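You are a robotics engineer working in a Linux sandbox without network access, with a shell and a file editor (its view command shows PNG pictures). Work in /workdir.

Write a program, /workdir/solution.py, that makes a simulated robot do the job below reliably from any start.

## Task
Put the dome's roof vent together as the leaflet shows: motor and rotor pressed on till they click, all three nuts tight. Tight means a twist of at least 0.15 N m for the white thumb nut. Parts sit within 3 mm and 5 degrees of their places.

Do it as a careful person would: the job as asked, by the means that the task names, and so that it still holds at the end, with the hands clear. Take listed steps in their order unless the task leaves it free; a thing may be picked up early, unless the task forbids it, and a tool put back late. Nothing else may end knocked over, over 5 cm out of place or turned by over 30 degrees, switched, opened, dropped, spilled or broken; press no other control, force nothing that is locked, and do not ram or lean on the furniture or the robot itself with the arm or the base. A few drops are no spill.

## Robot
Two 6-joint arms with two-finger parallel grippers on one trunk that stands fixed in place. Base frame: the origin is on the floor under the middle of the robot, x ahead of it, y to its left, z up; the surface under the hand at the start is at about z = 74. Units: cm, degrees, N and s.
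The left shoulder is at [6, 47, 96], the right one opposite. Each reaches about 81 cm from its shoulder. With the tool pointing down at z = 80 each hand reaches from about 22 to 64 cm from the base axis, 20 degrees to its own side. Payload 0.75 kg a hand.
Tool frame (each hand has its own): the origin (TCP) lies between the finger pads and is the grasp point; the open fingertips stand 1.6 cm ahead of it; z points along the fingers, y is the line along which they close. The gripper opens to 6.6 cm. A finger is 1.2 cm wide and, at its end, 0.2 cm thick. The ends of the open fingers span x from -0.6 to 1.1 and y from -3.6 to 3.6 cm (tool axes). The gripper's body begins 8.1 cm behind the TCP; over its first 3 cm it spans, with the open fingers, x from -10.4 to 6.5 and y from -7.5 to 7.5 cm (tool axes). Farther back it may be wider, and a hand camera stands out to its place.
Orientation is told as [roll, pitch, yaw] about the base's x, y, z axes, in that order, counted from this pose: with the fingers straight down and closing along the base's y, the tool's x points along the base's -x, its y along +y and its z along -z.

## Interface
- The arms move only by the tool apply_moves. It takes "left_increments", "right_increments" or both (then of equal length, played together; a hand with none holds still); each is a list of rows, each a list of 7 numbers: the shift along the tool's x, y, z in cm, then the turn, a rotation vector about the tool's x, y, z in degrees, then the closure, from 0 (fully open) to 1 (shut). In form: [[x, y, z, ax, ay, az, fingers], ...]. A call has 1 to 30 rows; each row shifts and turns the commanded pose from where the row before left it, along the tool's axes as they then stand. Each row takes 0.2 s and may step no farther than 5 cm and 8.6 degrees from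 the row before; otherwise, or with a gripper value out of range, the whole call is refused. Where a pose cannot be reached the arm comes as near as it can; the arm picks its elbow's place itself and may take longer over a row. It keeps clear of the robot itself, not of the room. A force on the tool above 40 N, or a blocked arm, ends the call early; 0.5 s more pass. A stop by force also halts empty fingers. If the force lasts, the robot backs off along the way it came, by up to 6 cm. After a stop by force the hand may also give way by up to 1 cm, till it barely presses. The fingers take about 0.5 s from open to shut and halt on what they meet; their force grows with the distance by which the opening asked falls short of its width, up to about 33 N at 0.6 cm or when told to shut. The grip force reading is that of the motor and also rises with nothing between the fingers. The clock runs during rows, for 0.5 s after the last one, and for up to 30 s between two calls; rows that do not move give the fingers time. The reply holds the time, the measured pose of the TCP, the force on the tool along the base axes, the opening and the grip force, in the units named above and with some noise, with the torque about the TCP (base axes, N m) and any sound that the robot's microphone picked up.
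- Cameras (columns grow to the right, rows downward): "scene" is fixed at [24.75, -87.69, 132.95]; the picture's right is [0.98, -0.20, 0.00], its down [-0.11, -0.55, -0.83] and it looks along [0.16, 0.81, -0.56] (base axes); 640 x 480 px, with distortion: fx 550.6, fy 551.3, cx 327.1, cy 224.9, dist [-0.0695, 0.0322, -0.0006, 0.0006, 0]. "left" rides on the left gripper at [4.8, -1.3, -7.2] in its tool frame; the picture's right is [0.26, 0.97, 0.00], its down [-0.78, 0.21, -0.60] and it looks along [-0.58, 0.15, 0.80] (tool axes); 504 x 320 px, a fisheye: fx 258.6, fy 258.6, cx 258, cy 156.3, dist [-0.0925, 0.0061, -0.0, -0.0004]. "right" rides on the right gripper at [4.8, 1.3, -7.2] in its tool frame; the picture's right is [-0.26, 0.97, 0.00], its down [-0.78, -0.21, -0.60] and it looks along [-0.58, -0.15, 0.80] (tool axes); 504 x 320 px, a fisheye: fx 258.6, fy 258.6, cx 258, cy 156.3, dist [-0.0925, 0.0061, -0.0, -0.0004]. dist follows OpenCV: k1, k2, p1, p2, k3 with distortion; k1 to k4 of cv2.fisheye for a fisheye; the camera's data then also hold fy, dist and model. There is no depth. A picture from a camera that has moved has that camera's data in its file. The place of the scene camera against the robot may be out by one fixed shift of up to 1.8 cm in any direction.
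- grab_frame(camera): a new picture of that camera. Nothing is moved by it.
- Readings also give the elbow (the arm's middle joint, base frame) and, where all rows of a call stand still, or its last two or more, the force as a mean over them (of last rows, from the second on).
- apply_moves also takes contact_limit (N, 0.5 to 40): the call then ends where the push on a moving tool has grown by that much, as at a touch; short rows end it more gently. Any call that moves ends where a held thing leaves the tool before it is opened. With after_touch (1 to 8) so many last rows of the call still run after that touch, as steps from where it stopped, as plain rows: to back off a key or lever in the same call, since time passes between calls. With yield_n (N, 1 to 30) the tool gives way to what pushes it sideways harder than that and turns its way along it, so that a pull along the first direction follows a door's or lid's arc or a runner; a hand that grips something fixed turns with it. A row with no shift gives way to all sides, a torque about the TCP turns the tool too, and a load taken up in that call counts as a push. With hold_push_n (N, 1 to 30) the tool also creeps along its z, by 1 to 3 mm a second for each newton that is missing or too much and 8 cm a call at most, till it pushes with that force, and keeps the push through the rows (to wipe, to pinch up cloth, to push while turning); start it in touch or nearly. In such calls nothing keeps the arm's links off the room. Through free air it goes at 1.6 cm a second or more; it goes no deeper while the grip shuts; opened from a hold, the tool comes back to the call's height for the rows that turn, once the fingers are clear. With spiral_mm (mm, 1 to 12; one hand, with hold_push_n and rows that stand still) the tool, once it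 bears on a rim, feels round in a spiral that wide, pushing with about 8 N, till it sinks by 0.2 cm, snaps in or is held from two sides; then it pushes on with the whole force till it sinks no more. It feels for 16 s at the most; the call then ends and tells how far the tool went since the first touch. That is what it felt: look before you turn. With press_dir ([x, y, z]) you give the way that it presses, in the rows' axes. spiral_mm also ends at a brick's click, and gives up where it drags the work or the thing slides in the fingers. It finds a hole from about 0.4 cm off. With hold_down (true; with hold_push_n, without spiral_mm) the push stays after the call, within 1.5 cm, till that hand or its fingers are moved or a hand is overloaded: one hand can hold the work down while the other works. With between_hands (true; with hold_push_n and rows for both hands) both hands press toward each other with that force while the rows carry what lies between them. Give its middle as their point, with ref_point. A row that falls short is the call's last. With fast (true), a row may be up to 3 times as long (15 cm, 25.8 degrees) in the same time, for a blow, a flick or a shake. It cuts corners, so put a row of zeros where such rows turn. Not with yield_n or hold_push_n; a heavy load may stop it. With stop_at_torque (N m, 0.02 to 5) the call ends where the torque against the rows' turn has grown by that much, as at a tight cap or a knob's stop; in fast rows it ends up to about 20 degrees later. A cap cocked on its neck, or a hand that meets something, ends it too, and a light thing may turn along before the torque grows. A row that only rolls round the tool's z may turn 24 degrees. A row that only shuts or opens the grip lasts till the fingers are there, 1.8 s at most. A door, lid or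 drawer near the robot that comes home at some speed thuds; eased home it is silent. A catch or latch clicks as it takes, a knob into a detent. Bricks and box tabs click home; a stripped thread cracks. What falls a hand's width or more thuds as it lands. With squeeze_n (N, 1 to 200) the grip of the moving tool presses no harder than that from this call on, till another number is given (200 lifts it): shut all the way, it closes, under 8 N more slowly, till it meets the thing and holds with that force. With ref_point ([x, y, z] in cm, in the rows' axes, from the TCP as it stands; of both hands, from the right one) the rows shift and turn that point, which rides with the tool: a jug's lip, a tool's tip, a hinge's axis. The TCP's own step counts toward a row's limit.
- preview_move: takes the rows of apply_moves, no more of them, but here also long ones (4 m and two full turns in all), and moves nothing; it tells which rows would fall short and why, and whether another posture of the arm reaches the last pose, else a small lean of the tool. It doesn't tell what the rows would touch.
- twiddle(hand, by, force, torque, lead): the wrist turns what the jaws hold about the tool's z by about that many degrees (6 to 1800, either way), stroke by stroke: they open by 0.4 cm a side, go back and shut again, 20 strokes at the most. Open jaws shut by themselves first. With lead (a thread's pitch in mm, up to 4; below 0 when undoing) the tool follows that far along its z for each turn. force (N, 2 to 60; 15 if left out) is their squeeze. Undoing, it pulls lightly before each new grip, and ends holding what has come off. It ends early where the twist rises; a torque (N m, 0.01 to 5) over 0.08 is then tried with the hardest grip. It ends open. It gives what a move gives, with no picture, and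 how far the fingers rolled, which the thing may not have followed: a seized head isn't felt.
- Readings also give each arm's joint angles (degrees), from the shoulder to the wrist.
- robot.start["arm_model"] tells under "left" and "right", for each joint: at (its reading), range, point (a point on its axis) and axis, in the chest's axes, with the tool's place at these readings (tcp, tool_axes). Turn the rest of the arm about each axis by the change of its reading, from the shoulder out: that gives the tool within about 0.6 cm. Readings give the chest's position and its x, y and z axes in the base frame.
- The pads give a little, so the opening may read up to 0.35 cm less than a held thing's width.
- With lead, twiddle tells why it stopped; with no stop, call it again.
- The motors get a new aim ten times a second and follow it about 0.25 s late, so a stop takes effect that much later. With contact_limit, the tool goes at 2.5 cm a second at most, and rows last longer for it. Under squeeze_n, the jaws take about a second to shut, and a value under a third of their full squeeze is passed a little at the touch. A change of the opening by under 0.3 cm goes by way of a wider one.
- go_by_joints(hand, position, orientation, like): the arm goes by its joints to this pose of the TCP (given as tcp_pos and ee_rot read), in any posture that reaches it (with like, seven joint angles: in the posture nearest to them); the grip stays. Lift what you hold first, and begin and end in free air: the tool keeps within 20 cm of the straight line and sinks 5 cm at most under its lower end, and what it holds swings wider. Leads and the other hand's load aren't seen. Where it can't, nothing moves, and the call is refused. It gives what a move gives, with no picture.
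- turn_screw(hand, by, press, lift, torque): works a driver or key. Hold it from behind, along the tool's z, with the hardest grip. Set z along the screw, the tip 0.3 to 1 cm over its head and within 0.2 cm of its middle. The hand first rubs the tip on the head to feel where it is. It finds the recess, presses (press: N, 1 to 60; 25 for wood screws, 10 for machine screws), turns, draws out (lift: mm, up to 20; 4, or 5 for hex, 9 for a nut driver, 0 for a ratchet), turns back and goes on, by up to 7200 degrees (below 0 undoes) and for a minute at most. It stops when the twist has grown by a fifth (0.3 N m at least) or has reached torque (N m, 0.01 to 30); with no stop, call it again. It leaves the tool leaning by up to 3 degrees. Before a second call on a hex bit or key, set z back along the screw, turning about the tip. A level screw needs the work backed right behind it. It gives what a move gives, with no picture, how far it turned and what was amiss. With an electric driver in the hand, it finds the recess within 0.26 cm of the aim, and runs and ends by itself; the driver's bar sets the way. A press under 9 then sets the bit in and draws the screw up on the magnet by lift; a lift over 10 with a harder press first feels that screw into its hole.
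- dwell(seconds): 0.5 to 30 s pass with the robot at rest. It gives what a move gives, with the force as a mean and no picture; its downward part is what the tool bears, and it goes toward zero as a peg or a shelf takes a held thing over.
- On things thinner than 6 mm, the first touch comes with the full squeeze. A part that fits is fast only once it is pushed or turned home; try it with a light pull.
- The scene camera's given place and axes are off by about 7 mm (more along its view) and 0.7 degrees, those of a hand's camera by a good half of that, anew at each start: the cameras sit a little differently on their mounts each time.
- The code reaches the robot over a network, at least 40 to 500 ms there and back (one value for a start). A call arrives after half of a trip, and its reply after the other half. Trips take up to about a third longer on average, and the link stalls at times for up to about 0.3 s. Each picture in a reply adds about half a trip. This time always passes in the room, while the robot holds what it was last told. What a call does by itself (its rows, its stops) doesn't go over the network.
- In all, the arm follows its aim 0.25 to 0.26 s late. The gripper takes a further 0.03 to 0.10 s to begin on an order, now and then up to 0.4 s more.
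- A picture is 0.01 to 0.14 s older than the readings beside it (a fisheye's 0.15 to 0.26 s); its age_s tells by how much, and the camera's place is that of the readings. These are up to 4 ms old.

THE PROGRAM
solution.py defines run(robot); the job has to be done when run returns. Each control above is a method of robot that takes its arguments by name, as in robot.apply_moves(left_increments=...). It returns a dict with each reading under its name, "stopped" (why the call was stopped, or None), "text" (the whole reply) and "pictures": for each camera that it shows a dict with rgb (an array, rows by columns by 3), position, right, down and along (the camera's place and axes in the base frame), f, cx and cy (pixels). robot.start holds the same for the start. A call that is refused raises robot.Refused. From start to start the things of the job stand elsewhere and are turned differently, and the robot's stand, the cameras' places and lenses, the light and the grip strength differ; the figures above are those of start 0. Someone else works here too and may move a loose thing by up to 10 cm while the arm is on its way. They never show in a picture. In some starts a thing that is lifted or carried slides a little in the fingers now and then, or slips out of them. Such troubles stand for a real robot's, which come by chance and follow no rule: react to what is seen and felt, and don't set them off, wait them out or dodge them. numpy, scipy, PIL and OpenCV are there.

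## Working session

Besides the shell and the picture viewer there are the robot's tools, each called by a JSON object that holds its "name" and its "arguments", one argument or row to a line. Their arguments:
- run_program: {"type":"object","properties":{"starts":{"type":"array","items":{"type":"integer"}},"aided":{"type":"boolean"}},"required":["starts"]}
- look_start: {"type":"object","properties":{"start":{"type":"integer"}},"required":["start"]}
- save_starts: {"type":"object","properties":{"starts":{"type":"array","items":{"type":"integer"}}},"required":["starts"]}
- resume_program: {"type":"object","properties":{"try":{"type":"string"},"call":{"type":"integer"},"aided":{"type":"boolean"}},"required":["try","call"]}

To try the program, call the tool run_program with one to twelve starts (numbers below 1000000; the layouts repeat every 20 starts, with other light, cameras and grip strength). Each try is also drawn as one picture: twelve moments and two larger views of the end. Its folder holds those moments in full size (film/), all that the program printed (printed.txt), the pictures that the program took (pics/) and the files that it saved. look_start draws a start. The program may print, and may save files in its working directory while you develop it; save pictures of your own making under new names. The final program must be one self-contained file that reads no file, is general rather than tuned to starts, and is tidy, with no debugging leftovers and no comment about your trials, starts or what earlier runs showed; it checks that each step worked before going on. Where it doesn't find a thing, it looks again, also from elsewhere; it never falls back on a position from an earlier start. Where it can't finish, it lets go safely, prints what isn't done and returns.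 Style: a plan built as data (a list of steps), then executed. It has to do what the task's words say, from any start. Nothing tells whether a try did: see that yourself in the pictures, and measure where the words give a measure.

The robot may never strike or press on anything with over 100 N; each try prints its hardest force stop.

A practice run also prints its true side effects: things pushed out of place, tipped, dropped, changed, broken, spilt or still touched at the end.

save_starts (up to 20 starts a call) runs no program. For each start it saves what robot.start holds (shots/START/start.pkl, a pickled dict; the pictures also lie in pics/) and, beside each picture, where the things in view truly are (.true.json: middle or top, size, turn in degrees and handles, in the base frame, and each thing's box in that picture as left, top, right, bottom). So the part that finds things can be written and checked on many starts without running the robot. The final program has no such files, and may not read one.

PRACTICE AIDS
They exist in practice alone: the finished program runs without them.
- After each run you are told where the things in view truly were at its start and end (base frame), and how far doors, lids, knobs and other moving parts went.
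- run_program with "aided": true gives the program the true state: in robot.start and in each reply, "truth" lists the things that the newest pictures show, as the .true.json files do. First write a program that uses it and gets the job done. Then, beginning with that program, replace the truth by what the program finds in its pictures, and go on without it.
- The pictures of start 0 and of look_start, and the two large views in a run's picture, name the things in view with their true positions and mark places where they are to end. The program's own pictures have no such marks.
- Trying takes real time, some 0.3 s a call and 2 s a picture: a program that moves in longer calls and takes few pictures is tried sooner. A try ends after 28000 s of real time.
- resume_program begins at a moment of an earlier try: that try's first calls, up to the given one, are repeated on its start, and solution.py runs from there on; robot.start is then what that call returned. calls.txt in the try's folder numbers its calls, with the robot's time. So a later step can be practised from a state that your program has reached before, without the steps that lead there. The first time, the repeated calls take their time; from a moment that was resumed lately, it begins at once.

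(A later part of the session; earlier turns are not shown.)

```bash
cd /workdir; cat dev/spy.py dev/xlib.py dev/build.py dev/show.py dev/common.py
```

```text
import pickle, sys, time, traceback
np.set_printoptions(precision=2, suppress=True, linewidth=200)
LOG = []; ABORT = True
class Spy:
    def __init__(self, robot):
        self._r = robot; self.Refused = robot.Refused; self.start = dict(robot.start); self.n = 0
        self.truth = robot.start.get('truth'); self.t = 0
        self.f = open('moves.txt', 'w')
    def __getattr__(self, name):
        def call(**k):
            r = getattr(self._r, name)(**k); self.n += 1
            self.truth = r.get('truth', self.truth); self.t = r.get('t', self.t)
            if name != 'grab_frame' and 't' in r:
                s = 'left' if 'left_increments' in k or k.get('hand') == 'left' else 'right'
                extra = {a: b for a, b in r.items() if not a.startswith(('left_', 'right_', 'chest', 'stopped in', 'stops so far', 'left joints', 'right joints')) and a not in ('t', 'text', 'pictures', 'truth') and b is not None}
                print(self.n, r['t'], name[:7], s[0], {a: (len(b) if 'incr' in a else b) for a, b in k.items()}, r[s + '_tcp_pos'], r[s + '_ee_rot'], 'F', r[s + '_ft_force'], 'T', r[s + '_torque'], 'w', r[s + '_width'], r[s + '_gripper_force'], extra or '', file=self.f, flush=True)
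                if extra: print('   !', self.n, r['t'], name, extra)
                if ABORT and any(w in str(extra) for w in ('other arm', 'leant', 'blocked')): raise RuntimeError('abort')
            elif r.get('heard'): print('   !', self.n, name, r['heard'])
            return r
        return call
    def true(self, word):
        return [t for t in self.truth or [] if word in t['name']]
    def tell(self, *words):
        return ' | '.join('%s %s y%g t%g' % (t['name'].split()[-1], t['centre'], t['yaw'], t['tilt']) for w in words for t in self.true(w))
_look = Hand.look
def look(self):
    p = _look(self)
    LOG.append(dict(n=self.robot.n, side=self.side, rgb=p.rgb.astype(np.uint8), camera=p.camera.copy(), mount=self.mount.copy(), width=self.width, truth=self.robot.truth,
                    where=[f.name for f in traceback.extract_stack()[-7:-1]]))
    p.log = LOG[-1]
    return p
Hand.look = look
def spied(main):
    def run(robot):
        spy = Spy(robot)
        if 'arm_model' not in spy.start or 'scene' not in spy.start.get('pictures', {}):
            spy.resumed = True
            spy.start = dict(robot.dwell(seconds=0.5))
            spy.start['arm_model'] = robot.start.get('arm_model') or pickle.load(open('/workdir/shots/0/start.pkl', 'rb'))['arm_model']
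            spy.start['pictures'] = {c: robot.grab_frame(camera=c)['pictures'][c] for c in ('scene', 'left', 'right')}
        out = sys.stdout; sys.stdout = open('out.txt', 'w', buffering=1)
        try:
            main(spy)
        except Exception:
            traceback.print_exc(file=sys.stdout); traceback.print_exc(file=out)
        finally:
            sys.stdout = out
            pickle.dump(LOG, open('log.pkl', 'wb'))
            print(''.join(open('out.txt').readlines()[-2:])[-400:])
    return run
def level(hand, place):
    """bias update so that a thing seen at place stands level on the table"""
    tool, J = hand.arm.forward(hand.joints + hand.bias)
    inhand = inverse(tool) @ place
    J = J.copy(); J[:3] += np.radians(np.cross(J[3:].T, place[:3, 3] - tool[:3, 3])).T
    miss = np.r_[TABLE - place[2, 3], turn_of(swing(place[:3, 2], UP))[:2]]
    Hm = J[2:5]; P = hand.bias_spread + np.diag([0, .1, .1, .1, .1, 0]) ** 2
    K = P @ Hm.T @ np.linalg.inv(Hm @ P @ Hm.T + np.diag([.04, .25, .25]) ** 2)
    hand.bias = hand.bias + K @ miss; hand.bias_spread = P - K @ Hm @ P
    return hand.tool @ inhand
def see(P, shape, guess, spread, reach=16, covers=()):
    S = Sight(P, shape, covers=covers)
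    return Fit([S], sweep(S, guess, reach)[1] if reach else guess, spread, (4, 3, 2, 2), expected=guess)
def desc(T): return '%s %s' % (T[:3, 3], turn_of(T))
class X:
    def __init__(s, robot, resume=None):
        s.robot = robot
        s.R, s.L = Hand(robot, 'right'), Hand(robot, 'left')
        if resume:
            d = pickle.load(open('/workdir/runs/' + resume + '.pkl', 'rb'))
            for h in (s.R, s.L): h.__dict__.update(d.pop(h.side))
            robot.n = d.pop('n') + 4
            s.__dict__.update(d)
        else:
            for h in (s.R, s.L): print(h.calibrate([robot.start['pictures'][h.side]]), h.mount[:3, 3])
    def check(s, name):
        d = {k: v for k, v in s.__dict__.items() if k not in ('robot', 'R', 'L')}
        for h in (s.R, s.L): d[h.side] = {k: getattr(h, k) for k in ('bias', 'bias_spread', 'lag', 'command', 'closure', 'mount')}
        d['n'] = s.robot.n
        pickle.dump(d, open(name + '.pkl', 'wb')); print('CHECK', name, s.robot.n)
    def hint(s, w, i=0):
        if not s.robot.true(w): s.robot.grab_frame(camera='scene')
        t = s.robot.true(w)[i]; return pose([*t['centre'][:2], TABLE], turn([0, 0, t['yaw'] + (144 if w == 'rotor' else 90)]))
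    def park(s): s.L.move(pose([33, 25, 90], hand_axes(-45)))
    def survey(s, HOUSING=HOUSING):
        R, L = s.R, s.L
        H = s.hint('housing'); s.yaw = yaw = R.facing(H[:3, 3])
        R.move(pose(H[:3, 3] + 14 * UP - 2 * heading(yaw), hand_axes(yaw)))
        f = see(R.look(), HOUSING, H, [1, 1, 1, 3, 3, 3], 36); s.H = level(R, f.place); print('housing', f.score, desc(s.H), R.bias)
    def observe(s, HOUSING):
        R, L, H = s.R, s.L, s.hint('housing')
        ly = L.facing(H[:3, 3])
        L.move(pose(H[:3, 3] + 10 * UP - 15 * heading(ly - 10), hand_axes(ly - 15, 25)))
        f = see(L.look(), HOUSING, H, [1, 1, 1, 3, 3, 3], 36); s.HL = level(L, f.place); print('housing L', f.score, desc(s.HL), L.bias, L.joints)
    def pick(s, R, word, shape, tip, ahead, opening=6.6, yawfree=.1, i=0, tilt=0, aside=0):
        robot = s.robot
        M = s.hint(word, i); ym = R.facing(M[:3, 3])
        def grasp(M, up): return pose(M[:3, 3] + (tip + up) * UP + (ahead - .37) * heading(ym), hand_axes(ym, tilt)) @ pose([-.37, -aside, -1.6])
        R.closure = 1 - opening / 6.6
        R.move(grasp(M, 10), grasp(M, 6)); R.look()
        if word != 'nut': M = s.hint(word); ym = R.facing(M[:3, 3]); R.move(grasp(M, 6))
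        for up in (3, 1.2, 0):
            P = R.look(); f = see(P, shape, M, [1, 1, .4, 2, 2, yawfree], 30 if up == 3 else 10); M = pose(f.place[:3, 3], turn([0, 0, bearing(f.place[:3, 0])])); print(word, f.score, desc(f.place), robot.tell(word))
            print(R.settle(grasp(M, up), .1), gap(grasp(M, up), R.tool))
        f = see(R.look(), shape, M, [1, 1, .4, 2, 2, yawfree], 6); print('before', f.score, desc(inverse(R.tool) @ f.place))
        R.grip(0)
        f = see(R.look(), shape, M, [1, 1, .4, 2, 2, yawfree], 8); s.G = G = inverse(R.tool) @ f.place; print('held', f.score, G[:3, 3], G[:3, 2], R.width, robot.tell(word))
        R.move(shifted(R.tool, 9 * UP))
        if R.width < .15: print('LOST'); s.pick(R, word, shape, tip, ahead, opening, yawfree, i, tilt, aside)
    def over(s, z):
        T = pose(s.H[:3, 3] + z * UP, hand_axes(s.yaw)); T[:3, :3] = swing(T[:3, :3] @ s.G[:3, 2], UP) @ T[:3, :3]
        return shifted(T, -T[:3, :3] @ s.G[:3, 3])
    def watch(s, word, shape, yawfree=.1, tag=''):
        R = s.R
        P = R.look(); f = see(P, shape, R.tool @ s.G, [.2, .2, .2, 1, 1, yawfree], 4); s.G = G = inverse(R.tool) @ f.place
        g = see(P, HOUSING, s.H, [1, 1, 1, 1, 1, 3], 10, [(shape, f.place)]); print(tag, 'n', s.robot.n, round(f.score, 2), G[:3, 3], G[:3, 2], round(g.score, 2), desc(inverse(g.place) @ f.place), s.robot.tell(word, 'housing')); s.H = level(R, g.place)
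    def bring(s, word, shape, zs, yawfree=.1):
        s.R.move(s.over(10), s.over(zs[0]))
        for z in zs[1:]:
            s.watch(word, shape, yawfree, z)
            print(s.R.settle(s.over(z)), gap(s.over(z), s.R.tool))
        s.watch(word, shape, yawfree)
    def press(s, n, mm, R=None, **k):
        R = R or s.R
        R.send([R.command] * 5, hold_push_n=n, spiral_mm=mm, **k); R.command = R.arm.forward(R.joints)[0]
import sys,glob
parts=sorted(glob.glob('/workdir/src/*.py'))+['/workdir/dev/'+a for a in sys.argv[1:]]
open('/workdir/solution.py','w').write(''.join(open(f).read() for f in parts).rstrip()+'\n')
import py_compile;py_compile.compile('/workdir/solution.py',cfile='/tmp/x.pyc',doraise=True)
from dims import *
# show.py run idx,idx,... scale cols [x0,y0,x1,y1]
run=glob.glob('/workdir/runs/%s*'%sys.argv[1])[0]
L=pickle.load(open(run+'/log.pkl','rb'))
box=list(map(int,sys.argv[5].split(','))) if len(sys.argv)>5 else [0,0,504,320]
ims=[]
for a in sys.argv[2].split(','):
    r=[r for r in L if r['n']>=int(a[1:])][0] if a[0]=='n' else L[int(a)]
    im=(255*(r['rgb'][box[1]:box[3],box[0]:box[2],::-1]/255.)**.75).astype(np.uint8).copy();cv2.putText(im,str(r['n']),(2,12),0,.4,(0,255,255));ims.append(im)
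mont(ims,'/workdir/pics/b.png',int(sys.argv[4]),float(sys.argv[3]))
import sys,pickle,glob,json
sys.path.insert(0,'/workdir/dev')
from mont import mont
import numpy as np
np.set_printoptions(precision=3,suppress=True,linewidth=170)
exec(compile(''.join(open(f).read() for f in sorted(glob.glob('/workdir/src/*.py'))),'/workdir/dev/all.py','exec'))
open('/workdir/dev/all.py','w').write(''.join(open(f).read() for f in sorted(glob.glob('/workdir/src/*.py'))))
```

```bash
cd /workdir; cat dev/x4.py dev/x5.py dev/x7.py dev/x9.py dev/x10.py dev/dims.py; cat runs/010_start1/out.txt | tail -30
```

```text
def main(robot):
    s = X(robot); R, L = s.R, s.L
    s.survey()
    s.pick(R, 'motor', MOTOR, 1.3, .3)
    s.bring('motor', MOTOR, (6, 3, 1.7))
    R.move(s.over(1.0), step=.3); s.press(18, 3); s.watch('motor', MOTOR)
    R.grip(4.5); R.move(shifted(R.tool, 4 * UP)); R.look(); R.move(shifted(R.tool, 6 * UP)); R.look(); L.look(); print(robot.tell('motor', 'housing'))
    s.check('motor')
    s.pick(R, 'rotor', ROTOR, 1.2, .35, yawfree=10)
    s.bring('rotor', ROTOR, (7, 5, 4.3), 3); L.look()
    s.check('rotor_over')
    R.move(s.over(3.7), step=.3); s.watch('rotor', ROTOR, 3); s.press(18, 3); s.watch('rotor', ROTOR, 3); L.look()
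    R.grip(4.5); R.move(shifted(R.tool, 4 * UP)); R.look(); R.move(shifted(R.tool, 6 * UP)); R.look(); L.look(); print(robot.tell('rotor', 'motor', 'housing'))
    s.check('rotor')
run = spied(main)
def main(robot):
    s = X(robot, '009_start1/rotor'); R, L = s.R, s.L
    R.grip(1.0)
    def at(z): return pose(s.H[:3, 3] + z * UP, hand_axes(s.yaw)) @ pose([-.37, 0, -1.6])
    def st(): P = R.look(); print(R.tool[:3, 3], R.force, robot.tell('rotor', 'motor', 'housing'))
    R.move(at(7)); R.settle(at(5.8)); st()
    R.move(at(5.2), step=.3); st()
    for n in (8, 13, 18, 24):
        R.sounds.clear()
        s.press(n, 1); st()
        if R.sounds: break
    R.move(at(7)); st(); R.grip(4); R.move(at(9)); st(); R.move(at(13)); st(); L.look()
    s.check('rotor')
    s.pick(R, 'screen', SCREEN, 1.4, .35, 3.0, aside=5.24)
    s.bring('screen', SCREEN, (8.5, 8.0, 6.5, 5, 4.3)); L.look()
    s.check('screen_over')
    for z in (3.7, 3.3, 3.0):
        R.move(s.over(z), step=.3); s.watch('screen', SCREEN)
    s.press(6, 3); s.watch('screen', SCREEN); L.look()
    R.grip(1.5); R.move(shifted(R.tool, 4 * UP)); R.look(); R.grip(6.6); R.move(at(11)); R.look(); L.look(); print(robot.tell('screen', 'rotor', 'motor', 'housing'))
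    s.check('screen')
run = spied(main)
def main(robot):
    s = X(robot, '010_start1/screen'); R, L = s.R, s.L
    for h in (R, L): h.bias_spread += np.eye(6) * .3
    s.park(); s.survey(WITH_SCREEN)
    s.pick(R, 'hood', HOOD, 0.85, .55, tilt=34, yawfree=5)
    H = s.H
    def over(z): return s.H @ pose(z * UP) @ inverse(s.G)
    R.move(shifted(over(10), 12 * heading(100)), over(10))
    s.observe(WITH_HOOD if 0 else WITH_SCREEN.carrying(HOOD, 10))
    def watch(tag):
        P = R.look(); f = see(P, HOOD, R.tool @ s.G, [.3, .3, .3, 3, 3, 2], 4); s.G = G = inverse(R.tool) @ f.place
        rel = inverse(s.H) @ f.place
        Q = L.look(); a = see(Q, HOOD, s.HL @ rel, [.5, .5, .5, 2, 2, 2], 14)
        b = see(Q, WITH_SCREEN, s.HL, [.3, .3, .3, 1, 1, 1], 0, [(HOOD, a.place)]); rel2 = inverse(b.place) @ a.place
        print(tag, robot.n, 'R', round(f.score, 2), desc(G), desc(rel), 'L', round(a.score, 2), round(b.score, 2), desc(rel2), desc(inverse(s.HL) @ b.place), robot.tell('hood', 'housing'))
        s.HL = b.place
        Hn = f.place @ inverse(rel2); p = f.place[:3, 3] - turn([0, 0, bearing(Hn[:3, 0])]) @ rel2[:3, 3]; s.H = pose(p, turn([0, 0, bearing(Hn[:3, 0])]))
    for z in (8.7, 8.1, 8.0):
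        watch(z); print(R.settle(over(z)), gap(over(z), R.tool))
    watch('over')
    s.check('hood_over')
    for z in (7.4, 7.0, 6.6, 6.2):
        R.move(over(z), step=.3); watch(z)
    R.grip(6.6); R.move(shifted(R.tool, 3 * UP)); R.look(); L.look(); print(robot.tell('hood', 'housing'))
    R.move(pose(s.H[:3, 3] + 16 * UP - 4 * heading(s.yaw), hand_axes(s.yaw))); R.look()
    s.check('hood')
run = spied(main)
def main(robot):
    s = X(robot, '010_start1/screen'); R, L = s.R, s.L
    for h in (R, L): h.bias_spread += np.eye(6) * .3
    s.park(); s.survey(WITH_SCREEN)
    s.pick(R, 'hood', HOOD, 0.85, .55, tilt=34, yawfree=5)
    H = s.H
    def over(z): return s.H @ pose(z * UP) @ inverse(s.G)
    R.move(shifted(over(10), 12 * heading(100)), over(10))
    s.observe(WITH_HOOD if 0 else WITH_SCREEN.carrying(HOOD, 10))
    def watch(tag):
        P = R.look(); f = see(P, HOOD, R.tool @ s.G, [.3, .3, .3, 3, 3, 2], 10); f = Fit([Sight(P, HOOD)], f.place, [1, 1, 1, 5, 5, 5], (12, 9, 7, 5, 4, 3, 2)); s.G = G = inverse(R.tool) @ f.place
        rel = inverse(s.H) @ f.place
        Q = L.look(); a = see(Q, HOOD, s.HL @ rel, [.5, .5, .5, 2, 2, 2], 14)
        b = see(Q, WITH_SCREEN, s.HL, [.3, .3, .3, 1, 1, 1], 0, [(HOOD, a.place)]); rel2 = inverse(b.place) @ a.place
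        print(tag, robot.n, 'R', round(f.score, 2), desc(G), desc(rel), 'L', round(a.score, 2), round(b.score, 2), desc(rel2), desc(inverse(s.HL) @ b.place), robot.tell('hood', 'housing'))
        s.HL = b.place
        Hn = f.place @ inverse(rel2); p = f.place[:3, 3] - turn([0, 0, bearing(Hn[:3, 0])]) @ rel2[:3, 3]; s.H = pose(p, turn([0, 0, bearing(Hn[:3, 0])]))
    for z in (8.7, 8.1, 8.0):
        watch(z); print(R.settle(over(z)), gap(over(z), R.tool))
    watch('over')
    s.check('hood_over')
    for z in (7.4, 7.0, 6.6, 6.2):
        R.move(over(z), step=.3); watch(z)
    R.grip(6.6); R.move(shifted(R.tool, 3 * UP)); R.look(); L.look(); print(robot.tell('hood', 'housing'))
    R.move(pose(s.H[:3, 3] + 16 * UP - 4 * heading(s.yaw), hand_axes(s.yaw))); R.look()
    s.check('hood')
    robot.grab_frame(camera='scene')
    i = int(np.argmin([t['centre'][1] for t in robot.true('nut')]))
    s.park(); s.survey(WITH_HOOD); robot.grab_frame(camera='scene')
    s.pick(R, 'nut', NUT, 0.35, 0, 4.5, i=i)
    k = 2
    def over(z):
        p = apply(s.H, STUDS[k] + z * UP); T = pose(p, hand_axes(R.facing(p))); return shifted(T, -T[:3, :3] @ s.G[:3, 3])
    R.move(over(11), over(9)); s.observe(WITH_HOOD)
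    def watch(tag):
        P = R.look(); f = see(P, NUT, R.tool @ s.G, [.3, .3, .3, 2, 2, .1], 6); s.G = G = inverse(R.tool) @ f.place
        g = see(P, WITH_HOOD, s.H, [1, 1, 1, 2, 2, 3], 16, [(NUT, f.place)]); rel = inverse(g.place @ pose(STUDS[k])) @ f.place
        print(tag, robot.n, round(f.score, 2), G[:3, 3], G[:3, 2], round(g.score, 2), desc(rel), [(t['centre'], t['yaw'], t['tilt']) for t in robot.true('nut') if t['centre'][2] > 77], robot.tell('housing')); s.H = level(R, g.place)
    for z in (8.3, 7.9, 7.8):
        watch(z); print(R.settle(over(z)), gap(over(z), R.tool))
    watch('over'); L.look()
    s.check('nut_over')
    for z in (7.5, 7.3, 7.1, 6.9, 6.7):
        R.move(over(z), step=.3); watch(z); print(R.force)
    L.look()
    s.check('nut_on')
    for i in range(4):
        r = R.call('twiddle', hand='right', by=360, force=15, torque=.25, lead=1); watch('tw'); L.look()
run = spied(main)
def main(robot):
    R = Hand(robot, 'right'); np.set_printoptions(precision=2)
    Hand(robot, 'left').move(pose([33, 25, 92], hand_axes(-45)))
    p = np.array([48, -14, 86.]); T = pose(p, hand_axes(R.facing(p)))
    R.move(shifted(T, 2 * UP), T); q = R.arm.solve(T, R.joints); print(q)
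    print(np.linalg.inv(R.arm.forward(q)[1])[:, :3] @ T[:3, :3])
    def F(dq, dz=0, dy=0, dx=0): return R.arm.forward(R.arm.solve(T @ pose([dx, dy, -dz]), q) + dq)[0]
    def st(): return (inverse(T) @ R.tool)[:3, 3], R.joints - q, np.array(R.reply['right_joint angles'])[R.arm.live] - q, R.force, R.reply['t']
    z = np.zeros(6); d = np.array([.6, 0, 0, .7, .7, .7]); e = np.array([.8, -3, 2, 1, 1, 1])
    for name, path in [('A0', lambda i: [F(d, 2.5), F(d, 2.5), F(z, 2), F(z, 1), F(z, .7), F(z, .4), F(z, .2), F(z), F(z), F(z), F(z)]),
                       ('At', lambda i: [F(d, 2.5), F(d, 2.5), F(z, 2), F(z, 1), F(z, .7), F(z, .4), F(z, .2), F(z, .06), F(z, .04), F(z, .02), F(z)]),
                       ('A1', lambda i: [F(d, 2.5), F(d, 2.5), F(z)]),
                       ('E', lambda i: [F(e), F(e), F(e), F(e * .5), F(z), F(z)]),
                       ('E-', lambda i: [F(e * [1, 1, -1, 1, 1, 1])] * 3 + [F(e * .5 * [1, 1, -1, 1, 1, 1]), F(z), F(z)])]:
        for i in range(7):
            R.send(path(i)); print(name, *st())
run = spied(main)
from common import *
def draw(sight,place,s=3,box=None,img=None,gamma=1):
    im=cv2.resize((255*(sight.picture.rgb[:,:,::-1]/255)**gamma).astype(np.uint8),None,fx=s,fy=s,interpolation=cv2.INTER_CUBIC) if img is None else img
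    tr=sight.trace(place);o,w=sight.match(tr,3)
    for p,oo,ww in zip(tr.pixels,o,w):
        cv2.circle(im,tuple(np.round(((p+.5)*s-.5)*16).astype(int)),16,(0,255,0) if abs(oo)<1 and ww>.2 else (0,0,255),-1,cv2.LINE_AA,4)
    if box and len(tr.pixels):
        c=((tr.pixels.min(0)+tr.pixels.max(0))/2*s);im=cv2.getRectSubPix(im,(int(box[0]*s),int(box[1]*s)),tuple(np.round(c)+.5))
    return im
def bundle(make,d,free,pics,places,spread,iters=(4,3,2,2,2,2),covers=None,sig=0.3,exp=None):
    """dims + poses"""
    d0=dict(d);exp=exp or list(places)
    for reach in iters:
        n=len(free);N=np.eye(n)/sig**2;b=-np.array([d[k]-d0[k] for k in free])/sig**2;keep=[]
        shapes=[make({**d,k:d[k]+.01}) for k in free];sh=make(d);sc=[]
        for i,P in enumerate(pics):
            S=Sight(P,sh,covers=covers[i] if covers else ())
            f=Fit([S],places[i],spread,(reach,),expected=exp[i]);places[i]=f.place;sc.append(f.score)
            J,o,w,_=f.measure([S],reach);tr=S.trace(f.place);eye=inverse(tr.to_camera)[:3,3]
            D=np.array([np.sum((P.project(apply(tr.to_camera,s2.outline(eye)[0][tr.index]))-tr.pixels)*tr.left,1)/.01 for s2 in shapes]).T
            w=w/(1+(o/(.5*reach))**2)**2
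            A=J.T@(J*w[:,None])+np.diag(1/np.array(spread,float)**2);B=J.T@(D*w[:,None])
            dr=inverse(exp[i])@f.place;dr=np.r_[dr[:3,3],turn_of(dr)]
            N+=D.T@(D*w[:,None])-B.T@np.linalg.solve(A,B);b+=D.T@(w*o)-B.T@np.linalg.solve(A,J.T@(w*o)-dr/np.array(spread,float)**2)
        x=np.linalg.solve(N,b)
        for k,v in zip(free,x): d[k]+=v
    print({k:(round(float(d[k]),3),round(float(e),3)) for k,e in zip(free,np.sqrt(np.diag(np.linalg.inv(N))))},np.round(sc,2))
    return d
def darkmask(P):
    m=(cv2.GaussianBlur(P.rgb.max(2),(0,0),1.5)<48).astype(np.uint8)
    n,l=cv2.connectedComponents(m);m=np.isin(l,[k for k in np.unique(l[-1]) if k])
    P.usable[cv2.dilate(m.astype(np.uint8),np.ones((9,9)))>0]=0
    return P

_st=pickle.load(open('/workdir/shots/0/start.pkl','rb'))
class _R: start=_st
_H={s:Hand(_R,s) for s in ('left','right')}
def pic(r,mask=True):
    d=dict(_st['pictures'][r['side']]);d['rgb']=r['rgb'];P=Picture(d);P.camera=r['camera'].copy()
    h=_H[r['side']];h.mount=r['mount'];h.width=r['width']
    if mask: h.mask_fingers(P)
    P.log=r;P.tool=r['camera']@inverse(r['mount']);return P
def log(run): return pickle.load(open(glob.glob('/workdir/runs/%s*'%run)[0]+'/log.pkl','rb'))
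def tpose(t):
    w=t['name'].split()[-1]
    return pose([*t['centre'][:2],(t['foot_top_z'][0]+t['foot_top_z'][1]-t['size'][2])/2 if t['foot_top_z'][0]>74.01 else 74],turn([0,0,t['yaw']+(144 if w=='rotor' else 90)]))
def desc(T): return '%s %s' % (T[:3, 3], turn_of(T))
[ 48.85 -14.26  80.41] [-4.2 -2.7 11.9] rotor [48.4, -13.9, 78.3] y-80 t0 | motor [48.4, -14.0, 76.5] y-123 t0 | housing [48.4, -14.0, 77.8] y-90 t0
[ 48.64 -14.45  81.43] [-3.3 -2.6 -2.6] rotor [48.4, -13.9, 78.3] y-80 t0 | motor [48.4, -14.0, 76.5] y-123 t0 | housing [48.4, -14.0, 77.8] y-90 t0
[ 48.72 -14.55  82.9 ] [-1.3 -0.2 -4. ] rotor [48.4, -13.9, 78.3] y-80 t0 | motor [48.4, -14.0, 76.5] y-123 t0 | housing [48.4, -14.0, 77.8] y-90 t0
[ 48.76 -14.59  87.42] [-0.2 -0.3 -4. ] rotor [48.4, -13.9, 78.3] y-80 t0 | motor [48.4, -14.0, 76.5] y-123 t0 | housing [48.4, -14.0, 77.8] y-90 t0
CHECK rotor 105
screen 0.8426600843309888 [ 50.13 -37.59  74.2 ] [ 0.29 -0.13 32.  ] screen [49.8, -37.2, 75.4] y-58 t0
False [ 0.09  0.   -0.11 -0.07 -0.81 -0.18]
screen 0.8159923713854039 [ 50.15 -37.59  74.16] [ 0.3  -0.16 32.  ] screen [49.8, -37.2, 75.4] y-58 t0
True [-0.05 -0.07  0.1   0.01  0.04 -0.14]
screen 0.7959594522352981 [ 50.17 -37.57  74.13] [ 0.35 -0.19 32.  ] screen [49.8, -37.2, 75.4] y-58 t0
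True [ 0.03 -0.04 -0.07 -0.04 -0.27  0.15]
before 0.7723989454236951 [0.36 5.16 3.14] [ 30.47 176.93  -0.29]
held 0.726226068389273 [0.38 5.28 3.04] [ 0.01 -0.01 -1.  ] 0.32 screen [49.7, -37.1, 75.4] y-57 t0
8.0 n 130 0.82 [0.37 5.28 3.04] [-0. -0. -1.] 0.64 [-0.6  -0.47  8.18] [-0.53  0.92 62.12] screen [47.7, -14.3, 83.5] y-31 t1 | housing [48.4, -14.0, 77.8] y-90 t0
False [-0.11 -0.19 -0.46 -0.13  0.16 -0.04]
6.5 n 136 0.77 [0.4  5.27 3.06] [ 0.   -0.01 -1.  ] 0.62 [0.13 0.11 8.37] [ 0.16 -0.55 62.23] screen [48.5, -13.8, 83.9] y-31 t1 | housing [48.4, -14.0, 77.8] y-90 t0
False [ 0.05  0.03  0.17  0.1   0.09 -0.02]
5 n 142 0.81 [0.42 5.27 3.1 ] [ 0.01 -0.01 -1.  ] 0.55 [-0.1  -0.05  6.31] [ 0.13 -0.48 61.99] screen [48.3, -13.9, 81.8] y-31 t1 | housing [48.4, -14.0, 77.8] y-90 t0
True [ 0.02 -0.06  0.1  -0.16 -0.19 -0.03]
4.3 n 147 0.8 [0.43 5.28 3.1 ] [ 0.01 -0.01 -1.  ] 0.51 [-0.05  0.06  4.93] [ 0.21 -0.14 62.25] screen [48.4, -13.8, 80.5] y-31 t1 | housing [48.4, -14.0, 77.8] y-90 t0
False [-0.04 -0.11 -0.09 -0.   -0.17  0.16]
 n 153 0.8 [0.43 5.28 3.1 ] [ 0.01 -0.01 -1.  ] 0.46 [0.02 0.12 4.4 ] [-0.09  0.01 61.96] screen [48.5, -13.7, 79.9] y-31 t1 | housing [48.4, -14.0, 77.8] y-90 t0
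CHECK screen_over 154
 n 156 0.64 [0.35 5.39 3.12] [ 0.02 -0.02 -1.  ] 0.48 [-0.02  0.07  3.55] [ 0.89 -0.38 62.36] screen [48.5, -13.9, 79.1] y-31 t1 | housing [48.4, -14.0, 77.8] y-90 t0
 n 158 0.46 [0.51 5.37 3.23] [ 0.03 -0.03 -1.  ] 0.52 [-0.11 -0.08  3.26] [ 0.67 -0.33 62.48] screen [48.5, -13.9, 79.0] y-30 t2 | housing [48.4, -14.0, 77.8] y-90 t0
 n 160 0.48 [0.5  5.47 3.16] [ 0.02 -0.03 -1.  ] 0.52 [-0.11  0.04  3.27] [-0.28  0.33 62.1 ] screen [48.5, -13.9, 79.0] y-30 t2 | housing [48.4, -14.0, 77.8] y-90 t0
   ! 161 178.7 apply_moves {'the right tool went since the first touch': [-0.26, 0.58, -0.2]}
 n 162 0.47 [0.28 5.27 3.06] [ 0.02 -0.04 -1.  ] 0.47 [ 0.11 -0.01  3.01] [-0.35 -0.03 60.06] screen [48.5, -13.2, 78.8] y-31 t0 | housing [48.5, -13.3, 77.8] y-88 t0
screen [48.5, -13.2, 78.8] y-31 t0 | rotor [48.4, -13.2, 78.3] y-78 t0 | motor [48.5, -13.3, 76.5] y-121 t0 | housing [48.5, -13.3, 77.8] y-88 t0
CHECK screen 170
```

View /workdir/start0/pics/000_scene.png

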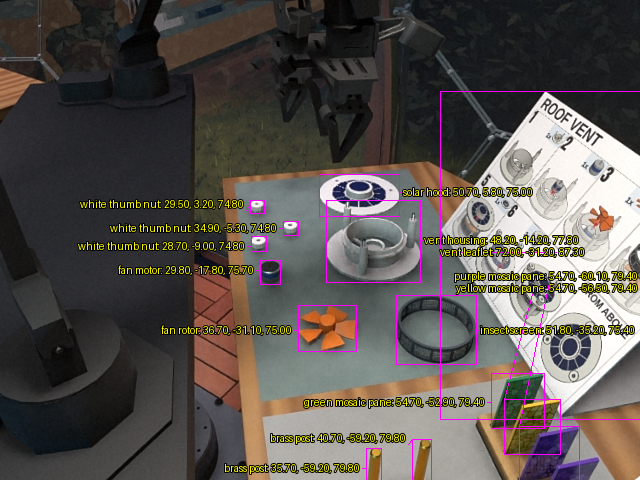

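```bash
cd /workdir; cat shots/1/pics/000_scene.true.json | head -150; ls runs/015_start1 runs/015_start1/film; cat runs/015_start1/out.txt | tail -40
```

```text
{"time_s": 0.0, "things": [{"name": "vent housing", "centre": [48.2, -14.2, 77.8], "size": [16.4, 16.4, 7.5], "yaw": -90.0, "tilt": 0, "foot_top_z": [74.0, 81.5], "box": [324, 224, 384, 273]}, {"name": "insect screen", "centre": [49.8, -37.2, 75.4], "size": [11.2, 11.2, 2.8], "yaw": -58.0, "tilt": 0, "foot_top_z": [74.0, 76.8], "box": [385, 279, 430, 319]}, {"name": "solar hood", "centre": [50.7, 5.8, 75.0], "size": [16.4, 16.2, 2.0], "yaw": -90.0, "tilt": 0, "foot_top_z": [74.0, 76.0], "box": [300, 197, 348, 230]}, {"name": "fan motor", "centre": [30.2, -18.9, 75.7], "size": [3.2, 3.2, 3.5], "yaw": -105.0, "tilt": 0, "foot_top_z": [74.0, 77.5], "box": [297, 275, 310, 289]}, {"name": "fan rotor", "centre": [34.1, -29.2, 75.0], "size": [8.3, 8.8, 2.0], "yaw": -83.0, "tilt": 0, "foot_top_z": [74.0, 76.0], "box": [319, 292, 354, 317]}, {"name": "white thumb nut", "centre": [27.8, -2.6, 74.8], "size": [2.5, 2.5, 1.7], "yaw": -61.0, "tilt": 0, "foot_top_z": [74.0, 75.7], "box": [264, 246, 274, 256]}, {"name": "white thumb nut", "centre": [28.6, -9.8, 74.8], "size": [2.5, 2.5, 1.7], "yaw": -63.0, "tilt": 0, "foot_top_z": [74.0, 75.7], "box": [278, 260, 288, 270]}, {"name": "white thumb nut", "centre": [36.7, -2.0, 74.8], "size": [2.5, 2.5, 1.7], "yaw": -111.0, "tilt": 0, "foot_top_z": [74.0, 75.7], "box": [292, 235, 302, 244]}, {"name": "brass post", "centre": [35.7, -59.2, 79.8], "size": [1.1, 1.1, 10.3], "yaw": -90.0, "tilt": 0, "foot_top_z": [74.7, 85.0], "box": [408, 351, 416, 383]}, {"name": "brass post", "centre": [40.7, -59.2, 79.8], "size": [1.1, 1.1, 10.3], "yaw": -90.0, "tilt": 0, "foot_top_z": [74.7, 85.0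], "box": [427, 342, 436, 374]}, {"name": "green mosaic pane", "centre": [54.7, -52.9, 79.4], "size": [4.4, 0.4, 10.0], "yaw": 0.0, "tilt": 2, "foot_top_z": [74.4, 84.4], "box": [454, 302, 475, 335]}, {"name": "yellow mosaic pane", "centre": [54.7, -56.5, 79.4], "size": [4.4, 0.4, 10.0], "yaw": 0.0, "tilt": 2, "foot_top_z": [74.4, 84.4], "box": [463, 311, 485, 344]}, {"name": "brass post", "centre": [35.7, -64.2, 79.8], "size": [1.1, 1.1, 10.3], "yaw": -90.0, "tilt": 0, "foot_top_z": [74.7, 85.0], "box": [421, 367, 431, 399]}, {"name": "brass post", "centre": [40.7, -64.2, 79.8], "size": [1.1, 1.1, 10.3], "yaw": -90.0, "tilt": 0, "foot_top_z": [74.7, 85.0], "box": [441, 358, 450, 386]}, {"name": "purple mosaic pane", "centre": [54.7, -60.1, 79.4], "size": [4.4, 0.4, 10.0], "yaw": 0.0, "tilt": 2, "foot_top_z": [74.4, 84.4], "box": [473, 321, 495, 355]}, {"name": "post holder", "centre": [38.2, -64.2, 74.9], "size": [13.6, 8.4, 1.8], "yaw": -90.0, "tilt": 0, "foot_top_z": [74.0, 75.8], "box": [399, 365, 469, 429]}]}runs/015_start1:
calls.txt
film
film.png
hood.pkl
hood_over.pkl
log.pkl
moves.txt
nut_on.pkl
nut_over.pkl
out.txt
pics
printed.txt
solution.py

runs/015_start1/film:
00_185s.png
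01_186s.png
02_197s.png
03_208s.png
04_219s.png
05_232s.png
06_250s.png
07_254s.png
08_268s.png
09_283s.png
10_348s.png
11_356s.png
   ! 243 245.3 apply_moves {'stopped': 'stopped in row 1 (right hand): the force on the tool passed its limit at 40 N (the readings are from after the stop); the commanded pose is now the measured one'}
hood [48.6, -12.9, 82.1] y-86 t7 | housing [48.5, -13.2, 77.8] y-89 t0
CHECK hood 248
housing 0.7876520845627646 [ 48.55 -12.36  74.17] [-3.14 -1.43 -1.74] [ 0.    0.95 -0.34  2.67 -1.3  -0.46]
nut 0.8799451062228367 [27.98 -9.06 73.43] [ 0.45  0.31 27.  ] nut [27.8, -2.6, 74.8] y-61 t0 | nut [28.6, -9.8, 74.8] y-63 t0 | nut [36.7, -2.0, 74.8] y-111 t0
True [-0.02  0.01 -0.07 -0.27 -0.12  0.07]
nut 0.8912777062538693 [28.01 -9.35 73.27] [ 1.49  0.39 27.  ] nut [27.8, -2.6, 74.8] y-61 t0 | nut [28.6, -9.8, 74.8] y-63 t0 | nut [36.7, -2.0, 74.8] y-111 t0
False [ 0.08 -0.03  0.05 -0.04  0.08 -0.03]
nut 0.8810141045351375 [28.15 -9.5  73.2 ] [ 1.57  0.42 27.  ] nut [27.8, -2.6, 74.8] y-61 t0 | nut [28.6, -9.8, 74.8] y-63 t0 | nut [36.7, -2.0, 74.8] y-111 t0
True [ 0.08 -0.03 -0.11  0.14 -0.55  0.01]
before 0.8393891502707133 [-0.04 -0.17  2.  ] [-48.95 172.43  -2.26]
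held 0.8523429684664868 [-0.05 -0.    1.96] [ 0.02 -0.   -1.  ] 2.35 nut [27.8, -2.6, 74.8] y-61 t0 | nut [28.4, -9.8, 74.9] y-62 t1 | nut [36.7, -2.0, 74.8] y-111 t0
housing L 0.2450811080537496 [ 49.5  -12.05  73.99] [0.13 0.79 1.18] [ 0.   -0.63  0.13 -4.86  1.48 -0.26] [ 49.54  40.16  75.58  17.15  39.29 -28.22]
8.3 279 0.74 [-0.06 -0.    1.98] [ 0.02 -0.01 -1.  ] 0.7 [-0.66  0.41  8.57] [3.98 1.4  7.06] [([44.9, -18.5, 84.7], -85.0, 2)] housing [48.5, -13.2, 77.8] y-89 t0
True [-0.01  0.03 -0.03 -0.15 -0.09  0.08]
7.9 284 0.75 [-0.08 -0.01  1.99] [ 0.03 -0.01 -1.  ] 0.67 [-0.   -0.04  8.43] [ 3.64 -0.2   7.2 ] [([45.5, -18.9, 84.7], -85.0, 3)] housing [48.5, -13.2, 77.8] y-89 t0
True [-0.04 -0.03  0.06  0.02 -0.22 -0.01]
7.8 286 0.71 [-0.08 -0.    1.97] [ 0.03 -0.01 -1.  ] 0.66 [0.03 0.12 7.9 ] [ 3.12 -0.37  7.77] [([45.6, -18.8, 84.1], -84.0, 4)] housing [48.5, -13.2, 77.8] y-89 t0
True [-0.04 -0.02 -0.15 -0.1  -0.13 -0.01]
over 291 0.7 [-0.09 -0.    1.98] [ 0.03 -0.02 -1.  ] 0.65 [ 0.06 -0.02  7.93] [ 2.81 -0.44  8.39] [([45.6, -18.9, 84.2], -84.0, 4)] housing [48.5, -13.2, 77.8] y-89 t0
CHECK nut_over 292
7.5 294 0.77 [-0.09 -0.    1.98] [ 0.03 -0.02 -1.  ] 0.65 [-0.14  0.    7.34] [ 3.09 -0.62  8.59] [([45.4, -19.0, 83.5], -83.0, 5)] housing [48.5, -13.2, 77.8] y-89 t0
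[-1.7 -1.8  2.9]
7.3 296 0.82 [-0.09  0.    1.98] [ 0.04 -0.02 -1.  ] 0.65 [-0.2   0.01  7.15] [ 2.93 -0.51  8.77] [([45.4, -19.0, 83.4], -83.0, 5)] housing [48.5, -13.2, 77.8] y-89 t0
[-5.3 -3.7  0.7]
7.1 298 0.85 [-0.08  0.02  1.97] [ 0.03 -0.02 -1.  ] 0.65 [-0.09 -0.04  6.93] [ 2.42 -0.45  8.93] [([45.5, -19.1, 83.2], -83.0, 5)] housing [48.5, -13.2, 77.8] y-89 t0
[-6.8 -6.1 -0.6]
6.9 300 0.83 [-0.08  0.03  1.97] [ 0.03 -0.03 -1.  ] 0.65 [ 0.02 -0.14  6.93] [ 2.34 -0.42  9.09] [([45.7, -19.1, 83.2], -82.0, 5)] housing [48.5, -13.2, 77.8] y-89 t0
[-1.8 -0.5  1. ]
6.7 302 0.82 [-0.07  0.02  1.96] [ 0.03 -0.03 -1.  ] 0.64 [0.09 0.19 6.83] [ 2.66 -0.74  9.  ] [([45.7, -18.8, 83.0], -83.0, 5)] housing [48.5, -13.2, 77.8] y-89 t0
[ 0.6 -0.5  2.8]
CHECK nut_on 303
   ! 304 347.6 twiddle {'stopped': 'the grip shut on nothing', 'fingers rolled': 150.0, 'strokes': 2}
tw 305 0.35 [ 0.13 -0.26  2.  ] [ 0.03 -0.03 -1.  ] 0.69 [0.22 0.3  7.66] [ -1.42  -4.79 -44.7 ] [([46.9, -19.0, 81.7], 101.0, 61)] housing [48.5, -13.2, 77.8] y-89 t0
   ! 307 350.3 twiddle {'stopped': 'the jaws are shut, and hold nothing', 'fingers rolled': 0.0, 'strokes': 0}
tw 308 0.19 [ 0.17 -0.27  1.99] [ 0.04 -0.03 -1.  ] 0.72 [0.24 0.27 7.75] [ -1.72  -5.28 -44.21] [([46.9, -19.0, 81.7], 101.0, 60)] housing [48.5, -13.2, 77.8] y-89 t0
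   ! 310 353.0 twiddle {'stopped': 'the jaws are shut, and hold nothing', 'fingers rolled': 0.0, 'strokes': 0}
tw 311 0.18 [ 0.17 -0.28  1.98] [ 0.04 -0.04 -1.  ] 0.71 [0.26 0.25 7.75] [ -1.62  -5.43 -43.95] [([46.9, -19.0, 81.7], 101.0, 60)] housing [48.5, -13.2, 77.8] y-89 t0
   ! 313 355.7 twiddle {'stopped': 'the jaws are shut, and hold nothing', 'fingers rolled': 0.0, 'strokes': 0}
tw 314 0.16 [ 0.19 -0.05  2.01] [ 0.04 -0.03 -1.  ] 0.72 [0.31 0.47 7.71] [ -1.83  -5.43 -44.02] [([46.9, -19.0, 81.7], 101.0, 60)] housing [48.5, -13.2, 77.8] y-89 t0
```

```bash
cd /workdir/dev; python3 show.py 015 n270,n279,n291,n292,n302,n303 1.5 2; tail -32 ../runs/015_start1/moves.txt | cut -c1-260
```

```text
260 261.1 apply_m r {'right_increments': 1} [28.42, -9.77, 79.05] [-1.8, 0.5, 59.9] F [-0.2, -0.2, -0.1] T [0.14, -0.14, 0.04] w 4.49 0.1 
262 262.4 apply_m r {'right_increments': 2} [28.63, -10.32, 76.86] [-2.2, 0.8, 60.0] F [0.2, 1.6, 3.0] T [-0.2, 0.13, -0.03] w 4.49 0.0 
263 263.3 apply_m r {'right_increments': 1} [28.27, -9.91, 77.21] [-2.2, 0.4, 60.1] F [-0.4, -0.7, -5.1] T [0.15, -0.13, 0.08] w 4.49 0.0 
264 264.3 apply_m r {'right_increments': 1} [28.42, -10.14, 76.83] [-1.9, 1.0, 59.7] F [-4.1, -6.2, 1.5] T [0.17, -0.11, 0.03] w 4.49 0.1 
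265 265.2 apply_m r {'right_increments': 1} [28.49, -9.81, 77.35] [-2.4, 0.1, 60.3] F [3.3, 5.4, -3.3] T [-0.19, 0.14, -0.02] w 4.49 0.1 
266 266.1 apply_m r {'right_increments': 1} [28.34, -9.97, 76.97] [-2.0, 0.6, 60.1] F [0.2, 0.4, 0.6] T [0.19, -0.14, 0.02] w 4.49 0.0 
268 267.2 apply_m r {'right_increments': 1} [28.43, -10.3, 75.6] [-2.0, 1.2, 60.0] F [-1.0, -2.4, 7.9] T [-0.15, 0.24, 0.07] w 4.49 0.0 
269 268.0 apply_m r {'right_increments': 1} [28.72, -9.94, 75.74] [-1.9, 0.3, 60.2] F [-0.3, 0.6, -4.3] T [-0.16, 0.07, 0.01] w 4.49 0.1 
270 268.9 apply_m r {'right_increments': 1} [28.66, -10.08, 75.83] [-1.9, 0.8, 60.1] F [-0.7, -1.0, -0.9] T [0.15, -0.1, 0.05] w 4.49 0.0 
271 269.8 apply_m r {'right_increments': 1} [28.47, -10.11, 75.86] [-1.5, 1.1, 60.1] F [-0.3, -0.5, -0.8] T [0.18, -0.13, 0.0] w 4.49 0.0 
273 271.3 apply_m r {'right_increments': 2, 'squeeze_n': 200} [28.46, -10.11, 75.87] [-1.5, 1.2, 60.1] F [1.5, 1.6, 1.0] T [-0.05, 0.0, -0.01] w 2.35 32.9 
275 273.0 apply_m r {'right_increments': 4} [28.53, -10.1, 85.13] [-2.0, 1.3, 59.6] F [-0.1, -0.4, -4.2] T [0.12, -0.13, 0.05] w 2.35 32.9 
276 275.5 apply_m r {'right_increments': 9} [44.76, -18.61, 85.9] [-2.0, 1.0, 37.7] F [1.3, 1.4, 3.0] T [-0.19, 0.12, -0.02] w 2.35 33.2 
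277 278.4 apply_m l {'left_increments': 11} [41.85, -0.76, 84.49] [-3.2, -28.1, -66.0] F [-6.7, 6.9, 1.6] T [0.18, 0.14, -0.08] w 6.61 0.1 
280 279.9 apply_m r {'right_increments': 1} [45.12, -18.96, 85.43] [-3.0, 1.0, 37.9] F [-3.1, -2.6, 1.4] T [-0.12, 0.19, 0.01] w 2.35 32.6 
281 280.8 apply_m r {'right_increments': 1} [45.41, -18.91, 85.77] [-3.2, 0.1, 37.9] F [2.8, 3.0, -1.8] T [-0.1, 0.14, -0.03] w 2.35 32.6 
282 281.7 apply_m r {'right_increments': 1} [45.38, -18.98, 85.87] [-3.2, 0.2, 37.9] F [1.0, 0.2, -1.9] T [0.09, -0.21, 0.04] w 2.35 33.3 
283 282.6 apply_m r {'right_increments': 1} [45.38, -19.04, 85.7] [-3.3, 0.4, 37.8] F [-2.9, -2.7, 1.4] T [-0.09, 0.15, -0.01] w 2.35 33.0 
285 283.7 apply_m r {'right_increments': 1} [45.45, -18.94, 85.14] [-4.0, 0.9, 38.5] F [-7.3, -5.7, 1.5] T [-0.12, 0.22, -0.04] w 2.35 33.3 
287 284.9 apply_m r {'right_increments': 1} [45.35, -18.92, 85.15] [-4.1, 1.1, 39.2] F [1.7, 2.6, -2.0] T [0.15, -0.15, 0.02] w 2.35 33.6 
288 285.7 apply_m r {'right_increments': 1} [45.36, -19.15, 85.17] [-4.5, 1.5, 38.8] F [0.0, 0.1, -0.8] T [0.15, -0.13, 0.01] w 2.35 32.0 
289 286.6 apply_m r {'right_increments': 1} [45.41, -18.89, 85.15] [-4.1, 0.8, 38.7] F [3.7, 2.3, 1.3] T [-0.18, 0.13, -0.03] w 2.35 33.0 
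290 287.5 apply_m r {'right_increments': 1} [45.45, -19.02, 85.2] [-4.4, 1.0, 38.8] F [0.3, 0.3, -1.9] T [0.17, -0.15, -0.03] w 2.35 32.6 
293 289.3 apply_m r {'right_increments': 2} [45.27, -19.12, 84.58] [-4.6, 1.0, 39.1] F [-1.7, -1.8, 2.9] T [0.0, 0.05, -0.05] w 2.35 32.8 
295 290.5 apply_m r {'right_increments': 1} [45.26, -19.12, 84.41] [-4.9, 1.2, 39.3] F [-5.3, -3.7, 0.7] T [0.05, -0.03, 0.01] w 2.35 33.4 
297 291.6 apply_m r {'right_increments': 1} [45.37, -19.19, 84.17] [-5.3, 1.5, 39.5] F [-6.8, -6.1, -0.6] T [0.15, -0.08, -0.01] w 2.35 32.9 
299 292.9 apply_m r {'right_increments': 1} [45.52, -19.23, 84.17] [-5.7, 1.4, 39.8] F [-1.8, -0.5, 1.0] T [-0.14, 0.13, -0.02] w 2.35 33.0 
301 294.0 apply_m r {'right_increments': 1} [45.54, -18.97, 84.05] [-5.3, 0.8, 39.6] F [0.6, -0.5, 2.8] T [-0.18, 0.19, 0.01] w 2.35 33.4 
304 347.6 twiddle r {'hand': 'right', 'by': 360, 'force': 15, 'torque': 0.25, 'lead': 1} [45.64, -18.59, 83.63] [-3.8, -2.3, -16.4] F [-0.4, 0.1, 1.1] T [-0.03, 0.06, 0.0] w 0.0 8.0 {'stopped': 'the grip shut on nothing', 'fingers rolled': 150.0, 'strokes': 2}
307 350.3 twiddle r {'hand': 'right', 'by': 360, 'force': 15, 'torque': 0.25, 'lead': 1} [45.64, -18.59, 83.62] [-3.8, -2.3, -16.4] F [-1.1, -0.2, 1.9] T [0.01, -0.01, -0.01] w 0.0 8.5 {'stopped': 'the jaws are shut, and hold nothing', 'fingers rolled': 0.0, '
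310 353.0 twiddle r {'hand': 'right', 'by': 360, 'force': 15, 'torque': 0.25, 'lead': 1} [45.64, -18.59, 83.61] [-3.8, -2.3, -16.4] F [-1.0, 1.3, 2.1] T [0.01, 0.03, -0.03] w 0.0 9.1 {'stopped': 'the jaws are shut, and hold nothing', 'fingers rolled': 0.0, 'st
313 355.7 twiddle r {'hand': 'right', 'by': 360, 'force': 15, 'torque': 0.25, 'lead': 1} [45.65, -18.59, 83.62] [-3.8, -2.3, -16.4] F [-1.5, -1.3, 1.1] T [0.02, -0.04, 0.04] w 0.0 8.1 {'stopped': 'the jaws are shut, and hold nothing', 'fingers rolled': 0.0, 's
```

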